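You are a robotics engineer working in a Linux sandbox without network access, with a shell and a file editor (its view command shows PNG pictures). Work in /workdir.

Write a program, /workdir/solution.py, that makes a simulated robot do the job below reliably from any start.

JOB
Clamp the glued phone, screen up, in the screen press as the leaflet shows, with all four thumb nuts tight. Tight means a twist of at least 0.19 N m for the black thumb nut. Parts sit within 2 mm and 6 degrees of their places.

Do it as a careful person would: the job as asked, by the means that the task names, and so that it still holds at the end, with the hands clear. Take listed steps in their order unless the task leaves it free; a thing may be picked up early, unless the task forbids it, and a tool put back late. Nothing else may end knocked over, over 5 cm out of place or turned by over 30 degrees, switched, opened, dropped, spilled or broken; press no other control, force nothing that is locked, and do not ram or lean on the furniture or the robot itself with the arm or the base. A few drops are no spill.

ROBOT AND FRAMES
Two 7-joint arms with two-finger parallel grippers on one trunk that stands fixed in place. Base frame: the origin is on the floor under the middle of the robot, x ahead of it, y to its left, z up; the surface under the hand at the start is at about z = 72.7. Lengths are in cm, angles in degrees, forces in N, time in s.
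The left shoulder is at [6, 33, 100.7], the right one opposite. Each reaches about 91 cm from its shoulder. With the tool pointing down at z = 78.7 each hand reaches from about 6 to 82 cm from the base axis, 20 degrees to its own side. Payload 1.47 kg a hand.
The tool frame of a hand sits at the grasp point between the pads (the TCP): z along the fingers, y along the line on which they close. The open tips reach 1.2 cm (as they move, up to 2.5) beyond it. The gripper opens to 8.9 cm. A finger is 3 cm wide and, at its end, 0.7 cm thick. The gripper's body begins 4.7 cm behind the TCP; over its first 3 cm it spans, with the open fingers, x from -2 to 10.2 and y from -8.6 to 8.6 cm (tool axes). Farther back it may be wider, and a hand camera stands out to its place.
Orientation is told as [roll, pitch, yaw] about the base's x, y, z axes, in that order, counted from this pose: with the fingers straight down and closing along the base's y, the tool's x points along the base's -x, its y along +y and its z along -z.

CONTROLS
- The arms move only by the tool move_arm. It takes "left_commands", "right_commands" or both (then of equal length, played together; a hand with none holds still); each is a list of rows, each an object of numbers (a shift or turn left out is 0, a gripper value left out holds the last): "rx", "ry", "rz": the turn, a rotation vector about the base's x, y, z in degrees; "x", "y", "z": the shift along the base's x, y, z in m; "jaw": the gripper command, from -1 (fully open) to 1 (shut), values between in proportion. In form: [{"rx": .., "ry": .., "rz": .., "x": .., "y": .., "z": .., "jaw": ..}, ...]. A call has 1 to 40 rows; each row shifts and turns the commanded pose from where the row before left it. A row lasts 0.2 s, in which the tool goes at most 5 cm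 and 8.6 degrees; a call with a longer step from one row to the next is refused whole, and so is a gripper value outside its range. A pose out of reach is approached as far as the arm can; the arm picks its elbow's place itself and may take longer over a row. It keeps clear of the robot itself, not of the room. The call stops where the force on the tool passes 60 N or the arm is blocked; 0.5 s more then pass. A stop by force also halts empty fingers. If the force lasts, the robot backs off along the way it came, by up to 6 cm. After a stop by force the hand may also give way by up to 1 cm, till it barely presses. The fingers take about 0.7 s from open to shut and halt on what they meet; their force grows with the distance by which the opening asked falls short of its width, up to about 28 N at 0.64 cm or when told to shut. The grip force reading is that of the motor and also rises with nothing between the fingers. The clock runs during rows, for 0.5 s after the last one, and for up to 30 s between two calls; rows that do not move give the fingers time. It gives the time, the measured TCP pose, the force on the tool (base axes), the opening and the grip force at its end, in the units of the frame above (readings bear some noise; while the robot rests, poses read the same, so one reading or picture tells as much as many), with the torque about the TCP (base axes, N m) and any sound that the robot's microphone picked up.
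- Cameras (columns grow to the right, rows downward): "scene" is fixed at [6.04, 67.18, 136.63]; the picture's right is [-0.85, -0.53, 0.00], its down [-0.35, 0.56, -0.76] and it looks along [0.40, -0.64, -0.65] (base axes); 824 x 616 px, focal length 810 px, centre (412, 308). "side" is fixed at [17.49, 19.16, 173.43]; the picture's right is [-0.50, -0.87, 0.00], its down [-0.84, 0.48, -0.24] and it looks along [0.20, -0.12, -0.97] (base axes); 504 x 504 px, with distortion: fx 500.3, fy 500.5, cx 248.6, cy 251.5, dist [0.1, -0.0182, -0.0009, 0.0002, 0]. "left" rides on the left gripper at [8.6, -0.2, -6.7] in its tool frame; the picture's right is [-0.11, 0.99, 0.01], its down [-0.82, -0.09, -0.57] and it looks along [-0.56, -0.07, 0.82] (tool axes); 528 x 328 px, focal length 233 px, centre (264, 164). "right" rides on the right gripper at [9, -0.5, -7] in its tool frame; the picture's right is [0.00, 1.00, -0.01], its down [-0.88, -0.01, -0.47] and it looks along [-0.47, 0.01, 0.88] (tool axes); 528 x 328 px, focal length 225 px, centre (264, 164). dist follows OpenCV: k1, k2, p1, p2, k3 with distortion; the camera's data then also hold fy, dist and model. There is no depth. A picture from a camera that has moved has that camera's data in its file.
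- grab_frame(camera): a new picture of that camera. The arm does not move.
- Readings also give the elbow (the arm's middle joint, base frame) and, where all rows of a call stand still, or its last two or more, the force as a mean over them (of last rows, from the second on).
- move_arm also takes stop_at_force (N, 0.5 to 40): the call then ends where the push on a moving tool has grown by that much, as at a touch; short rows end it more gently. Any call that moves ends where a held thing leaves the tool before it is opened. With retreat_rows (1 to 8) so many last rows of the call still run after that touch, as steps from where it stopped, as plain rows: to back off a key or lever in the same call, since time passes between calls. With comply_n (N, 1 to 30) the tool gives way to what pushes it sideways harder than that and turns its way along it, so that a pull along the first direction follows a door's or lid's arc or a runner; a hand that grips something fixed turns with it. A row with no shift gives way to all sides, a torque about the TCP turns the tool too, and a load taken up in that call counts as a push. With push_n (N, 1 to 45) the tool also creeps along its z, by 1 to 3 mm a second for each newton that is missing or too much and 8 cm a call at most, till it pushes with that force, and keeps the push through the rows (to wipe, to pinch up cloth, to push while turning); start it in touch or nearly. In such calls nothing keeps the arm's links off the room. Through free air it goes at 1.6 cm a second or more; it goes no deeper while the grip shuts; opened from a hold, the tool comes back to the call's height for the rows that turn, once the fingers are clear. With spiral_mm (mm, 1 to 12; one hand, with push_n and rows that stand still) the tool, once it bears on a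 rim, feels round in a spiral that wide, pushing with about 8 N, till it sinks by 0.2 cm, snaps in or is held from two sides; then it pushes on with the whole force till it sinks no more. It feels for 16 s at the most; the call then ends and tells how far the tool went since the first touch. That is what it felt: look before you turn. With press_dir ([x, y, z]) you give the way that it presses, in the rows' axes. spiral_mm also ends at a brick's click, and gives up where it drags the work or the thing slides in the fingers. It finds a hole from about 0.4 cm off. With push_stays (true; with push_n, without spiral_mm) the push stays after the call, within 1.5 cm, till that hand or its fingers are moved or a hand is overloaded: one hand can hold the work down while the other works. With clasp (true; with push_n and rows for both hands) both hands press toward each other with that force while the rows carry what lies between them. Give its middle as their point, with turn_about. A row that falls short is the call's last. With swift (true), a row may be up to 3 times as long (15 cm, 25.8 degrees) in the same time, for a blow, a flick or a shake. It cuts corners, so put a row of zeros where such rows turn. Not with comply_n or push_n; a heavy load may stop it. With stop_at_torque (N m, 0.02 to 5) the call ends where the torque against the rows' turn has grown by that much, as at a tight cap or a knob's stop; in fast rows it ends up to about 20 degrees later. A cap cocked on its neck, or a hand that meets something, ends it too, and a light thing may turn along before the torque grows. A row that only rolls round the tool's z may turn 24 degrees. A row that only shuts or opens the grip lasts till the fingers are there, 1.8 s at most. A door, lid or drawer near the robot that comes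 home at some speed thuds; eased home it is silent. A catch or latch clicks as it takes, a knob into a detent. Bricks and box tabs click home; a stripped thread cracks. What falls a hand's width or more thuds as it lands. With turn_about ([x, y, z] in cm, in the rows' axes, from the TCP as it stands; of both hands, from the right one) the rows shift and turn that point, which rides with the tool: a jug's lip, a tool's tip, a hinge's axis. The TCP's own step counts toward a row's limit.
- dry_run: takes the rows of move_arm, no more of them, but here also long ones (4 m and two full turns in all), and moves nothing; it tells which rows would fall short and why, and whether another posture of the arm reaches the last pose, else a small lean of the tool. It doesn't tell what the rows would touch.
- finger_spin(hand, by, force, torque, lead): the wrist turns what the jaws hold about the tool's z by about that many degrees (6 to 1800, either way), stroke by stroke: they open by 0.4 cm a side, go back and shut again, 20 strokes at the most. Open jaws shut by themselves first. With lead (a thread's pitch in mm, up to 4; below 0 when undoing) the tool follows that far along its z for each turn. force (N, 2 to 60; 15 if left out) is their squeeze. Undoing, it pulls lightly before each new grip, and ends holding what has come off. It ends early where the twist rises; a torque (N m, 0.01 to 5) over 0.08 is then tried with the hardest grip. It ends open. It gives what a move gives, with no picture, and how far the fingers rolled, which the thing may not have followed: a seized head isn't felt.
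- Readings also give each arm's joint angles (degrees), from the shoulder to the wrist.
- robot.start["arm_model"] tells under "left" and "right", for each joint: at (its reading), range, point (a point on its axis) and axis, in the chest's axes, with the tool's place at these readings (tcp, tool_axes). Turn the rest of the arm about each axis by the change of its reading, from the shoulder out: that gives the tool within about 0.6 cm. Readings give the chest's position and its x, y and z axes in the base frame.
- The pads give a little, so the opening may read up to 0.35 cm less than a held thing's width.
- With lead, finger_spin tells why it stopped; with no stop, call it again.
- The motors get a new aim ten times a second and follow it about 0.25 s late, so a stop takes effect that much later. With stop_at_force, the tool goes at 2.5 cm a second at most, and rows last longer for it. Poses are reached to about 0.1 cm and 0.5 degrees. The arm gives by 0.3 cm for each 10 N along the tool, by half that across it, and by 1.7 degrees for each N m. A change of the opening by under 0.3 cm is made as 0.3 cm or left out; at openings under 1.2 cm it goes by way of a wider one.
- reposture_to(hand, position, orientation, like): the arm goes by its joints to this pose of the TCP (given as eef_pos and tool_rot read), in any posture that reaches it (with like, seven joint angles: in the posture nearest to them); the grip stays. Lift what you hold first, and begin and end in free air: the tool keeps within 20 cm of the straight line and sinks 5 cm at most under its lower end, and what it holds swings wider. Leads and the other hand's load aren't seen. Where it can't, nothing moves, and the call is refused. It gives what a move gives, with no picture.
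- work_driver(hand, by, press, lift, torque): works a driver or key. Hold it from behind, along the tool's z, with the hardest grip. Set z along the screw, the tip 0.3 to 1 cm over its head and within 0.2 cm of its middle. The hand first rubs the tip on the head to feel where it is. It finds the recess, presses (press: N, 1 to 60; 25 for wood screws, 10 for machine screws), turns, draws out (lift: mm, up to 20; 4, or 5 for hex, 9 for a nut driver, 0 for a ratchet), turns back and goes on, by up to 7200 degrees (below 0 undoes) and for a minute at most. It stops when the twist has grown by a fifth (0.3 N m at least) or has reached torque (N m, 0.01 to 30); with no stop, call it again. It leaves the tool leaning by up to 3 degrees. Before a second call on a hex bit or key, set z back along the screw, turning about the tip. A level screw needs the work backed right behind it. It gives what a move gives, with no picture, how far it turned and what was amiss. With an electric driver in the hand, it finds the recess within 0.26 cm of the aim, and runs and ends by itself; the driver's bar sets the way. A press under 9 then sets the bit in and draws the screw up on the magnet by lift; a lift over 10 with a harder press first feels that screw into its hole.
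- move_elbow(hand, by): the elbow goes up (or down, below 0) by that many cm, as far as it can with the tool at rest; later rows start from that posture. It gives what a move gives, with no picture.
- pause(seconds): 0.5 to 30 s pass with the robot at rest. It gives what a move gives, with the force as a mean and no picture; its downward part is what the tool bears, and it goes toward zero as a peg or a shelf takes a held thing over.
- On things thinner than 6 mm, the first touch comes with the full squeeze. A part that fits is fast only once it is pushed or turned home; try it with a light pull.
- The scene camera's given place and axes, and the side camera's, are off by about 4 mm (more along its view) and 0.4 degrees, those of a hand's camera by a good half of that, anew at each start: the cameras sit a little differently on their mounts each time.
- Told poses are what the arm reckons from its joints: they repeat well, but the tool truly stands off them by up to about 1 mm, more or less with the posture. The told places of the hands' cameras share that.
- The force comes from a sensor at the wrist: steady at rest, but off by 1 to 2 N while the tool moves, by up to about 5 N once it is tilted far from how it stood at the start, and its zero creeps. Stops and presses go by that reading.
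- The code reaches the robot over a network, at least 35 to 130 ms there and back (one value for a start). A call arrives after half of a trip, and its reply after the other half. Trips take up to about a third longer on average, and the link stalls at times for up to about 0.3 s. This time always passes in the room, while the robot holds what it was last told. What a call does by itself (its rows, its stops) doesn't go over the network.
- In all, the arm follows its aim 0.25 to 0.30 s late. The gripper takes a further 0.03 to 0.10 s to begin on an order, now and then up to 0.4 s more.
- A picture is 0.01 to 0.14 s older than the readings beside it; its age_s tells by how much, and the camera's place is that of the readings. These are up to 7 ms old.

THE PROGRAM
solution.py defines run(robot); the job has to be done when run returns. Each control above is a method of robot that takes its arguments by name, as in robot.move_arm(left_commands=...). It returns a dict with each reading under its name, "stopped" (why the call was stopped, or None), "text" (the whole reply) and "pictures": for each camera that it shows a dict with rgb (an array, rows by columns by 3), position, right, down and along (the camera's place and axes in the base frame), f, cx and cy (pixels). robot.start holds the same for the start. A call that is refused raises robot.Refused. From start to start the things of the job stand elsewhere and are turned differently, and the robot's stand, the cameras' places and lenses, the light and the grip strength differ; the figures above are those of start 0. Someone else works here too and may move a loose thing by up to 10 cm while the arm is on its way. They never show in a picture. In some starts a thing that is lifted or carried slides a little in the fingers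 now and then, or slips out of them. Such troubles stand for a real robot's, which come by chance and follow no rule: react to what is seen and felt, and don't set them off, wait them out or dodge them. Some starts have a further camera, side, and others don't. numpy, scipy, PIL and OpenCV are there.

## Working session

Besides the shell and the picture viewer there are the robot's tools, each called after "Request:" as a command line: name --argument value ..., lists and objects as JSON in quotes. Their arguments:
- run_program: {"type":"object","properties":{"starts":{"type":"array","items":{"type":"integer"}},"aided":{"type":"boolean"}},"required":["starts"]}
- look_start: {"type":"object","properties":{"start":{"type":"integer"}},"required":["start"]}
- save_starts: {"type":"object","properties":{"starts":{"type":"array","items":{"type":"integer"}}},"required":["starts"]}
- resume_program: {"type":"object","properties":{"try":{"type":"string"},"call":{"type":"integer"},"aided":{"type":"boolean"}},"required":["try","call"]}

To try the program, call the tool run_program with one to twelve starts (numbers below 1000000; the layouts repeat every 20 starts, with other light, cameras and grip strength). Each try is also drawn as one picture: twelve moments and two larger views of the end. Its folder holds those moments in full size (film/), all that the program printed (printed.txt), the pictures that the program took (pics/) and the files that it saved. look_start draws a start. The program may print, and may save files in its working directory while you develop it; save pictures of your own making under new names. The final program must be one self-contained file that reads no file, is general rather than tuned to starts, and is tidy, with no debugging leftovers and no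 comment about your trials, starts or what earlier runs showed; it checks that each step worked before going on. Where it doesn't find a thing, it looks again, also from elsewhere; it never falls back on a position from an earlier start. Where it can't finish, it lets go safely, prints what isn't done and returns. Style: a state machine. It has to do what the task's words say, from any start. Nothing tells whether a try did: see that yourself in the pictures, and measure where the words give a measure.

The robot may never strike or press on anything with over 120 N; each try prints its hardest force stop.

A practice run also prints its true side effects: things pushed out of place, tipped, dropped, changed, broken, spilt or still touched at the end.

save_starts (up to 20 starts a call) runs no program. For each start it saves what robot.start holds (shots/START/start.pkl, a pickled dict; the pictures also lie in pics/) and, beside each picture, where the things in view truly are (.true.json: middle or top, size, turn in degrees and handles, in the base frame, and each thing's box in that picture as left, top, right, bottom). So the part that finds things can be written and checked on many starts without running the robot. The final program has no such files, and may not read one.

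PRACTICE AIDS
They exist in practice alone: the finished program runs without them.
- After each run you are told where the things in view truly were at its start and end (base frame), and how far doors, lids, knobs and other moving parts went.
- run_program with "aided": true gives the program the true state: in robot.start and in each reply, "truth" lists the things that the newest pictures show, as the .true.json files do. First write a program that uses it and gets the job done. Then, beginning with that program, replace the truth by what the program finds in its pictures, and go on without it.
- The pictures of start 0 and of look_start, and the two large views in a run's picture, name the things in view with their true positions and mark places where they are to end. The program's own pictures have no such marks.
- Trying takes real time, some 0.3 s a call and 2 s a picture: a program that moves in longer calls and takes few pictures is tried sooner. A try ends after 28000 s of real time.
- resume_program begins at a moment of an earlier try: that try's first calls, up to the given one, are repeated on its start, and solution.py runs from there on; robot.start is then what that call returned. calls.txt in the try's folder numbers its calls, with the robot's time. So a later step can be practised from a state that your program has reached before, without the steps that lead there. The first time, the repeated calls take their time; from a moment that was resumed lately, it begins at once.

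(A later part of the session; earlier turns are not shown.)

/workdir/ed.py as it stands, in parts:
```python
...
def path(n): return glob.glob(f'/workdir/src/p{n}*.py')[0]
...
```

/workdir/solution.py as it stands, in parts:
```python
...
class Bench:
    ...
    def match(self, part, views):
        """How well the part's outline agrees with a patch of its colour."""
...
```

View /workdir/tmp/ends079.png

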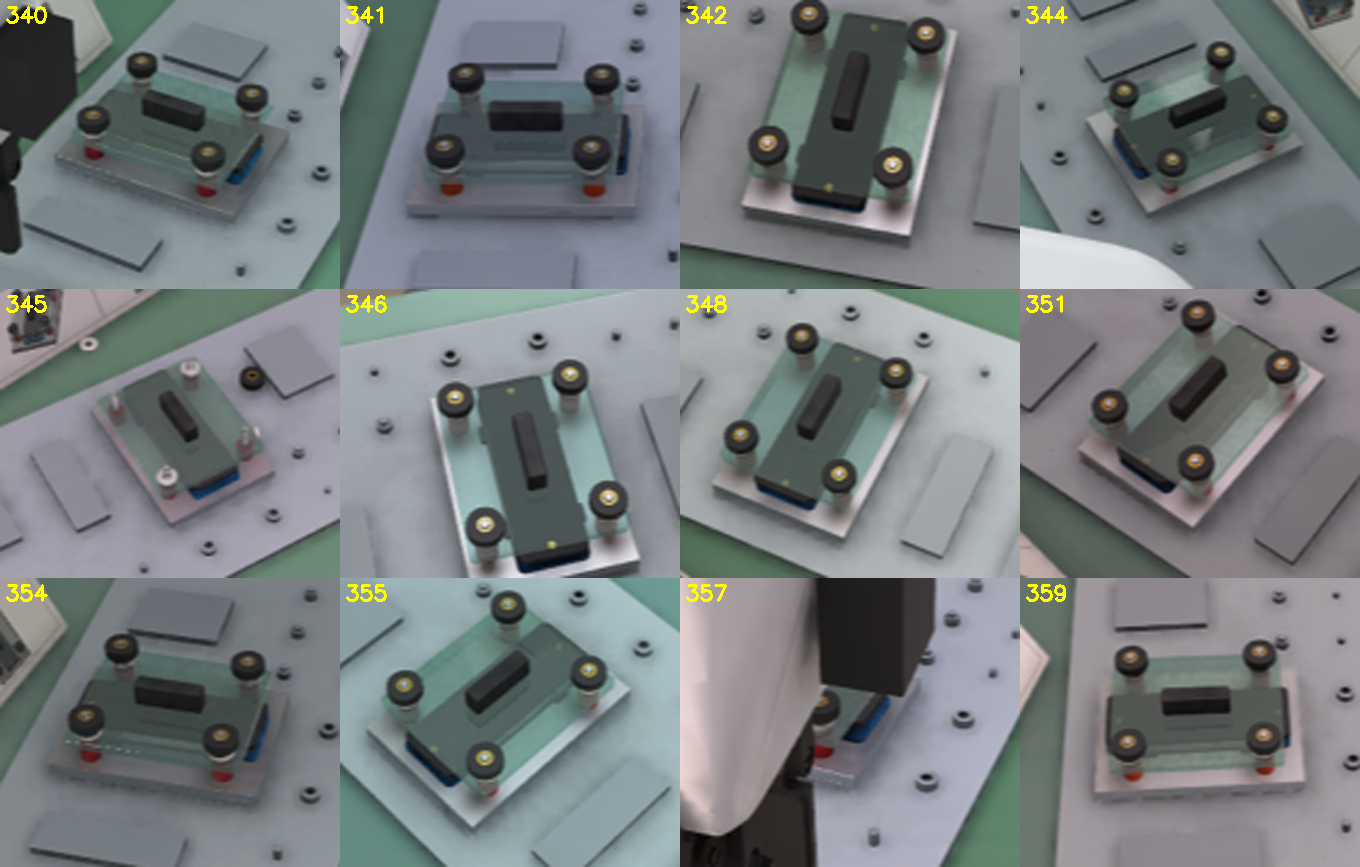

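View /workdir/tmp/f342.png

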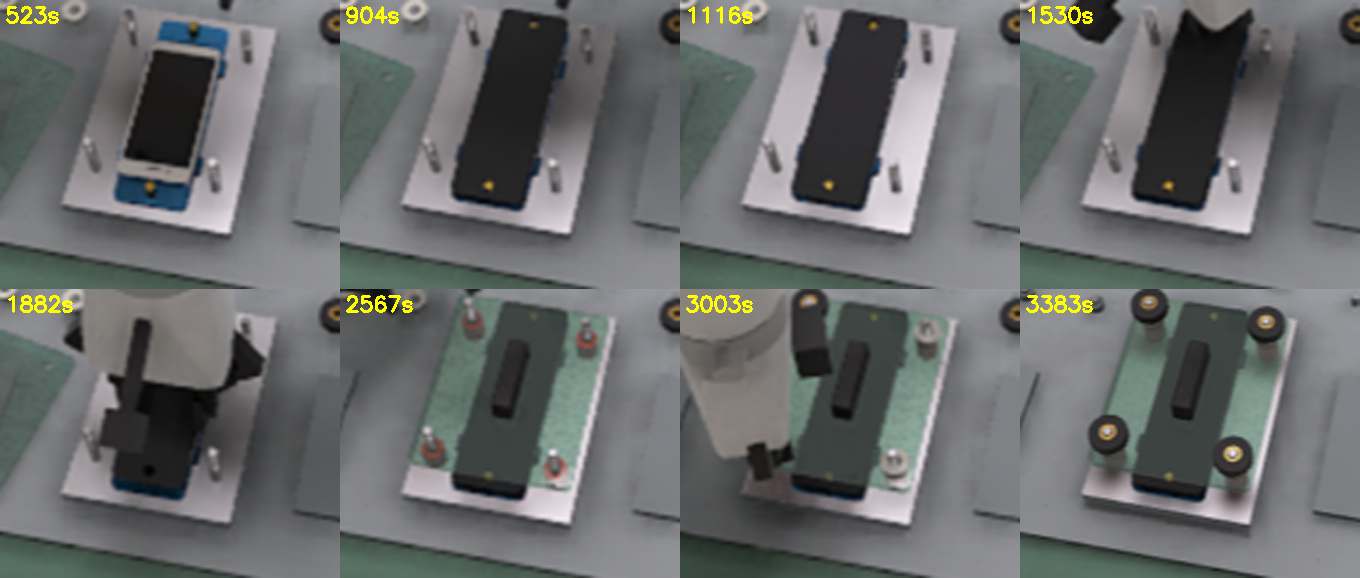

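```bash
cd /workdir && python - <<'EOF'
import cv2, glob, os, re, numpy as np
fs=sorted((f for f in glob.glob('runs/079_start357/pics/*') if f.endswith(('.png','.jpg'))),key=lambda f:int(re.match(r'\d+',os.path.basename(f)).group()))[-2:]
print(fs); cv2.imwrite('tmp/e357.png',np.hstack([cv2.resize(cv2.imread(f),(660,410)) for f in fs]))
EOF
cmp solution.py runs/079_start357/solution.py && echo "solution.py is the file that ran"
```

```text
['runs/079_start357/pics/857_right.png', 'runs/079_start357/pics/931_right.png']
solution.py is the file that ran
```

View /workdir/tmp/e357.png

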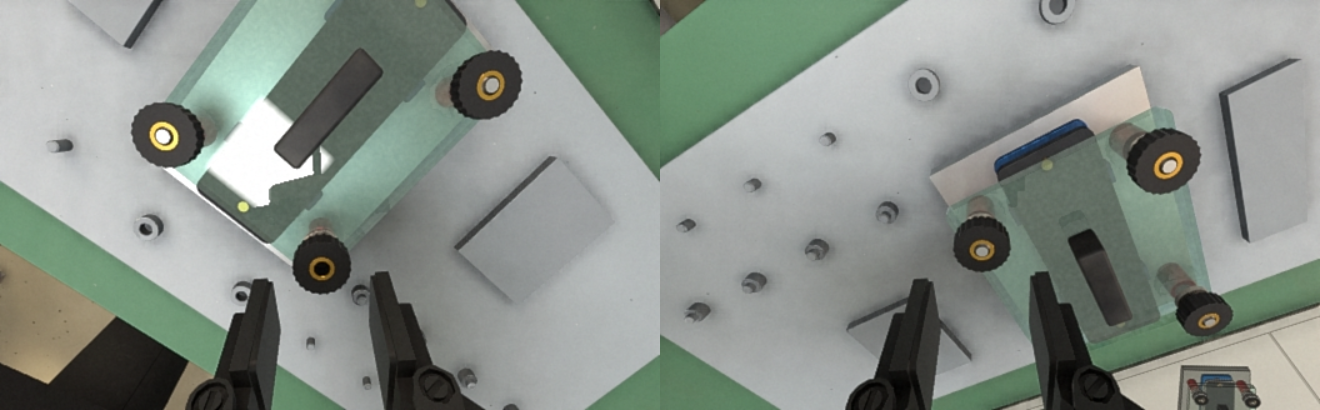

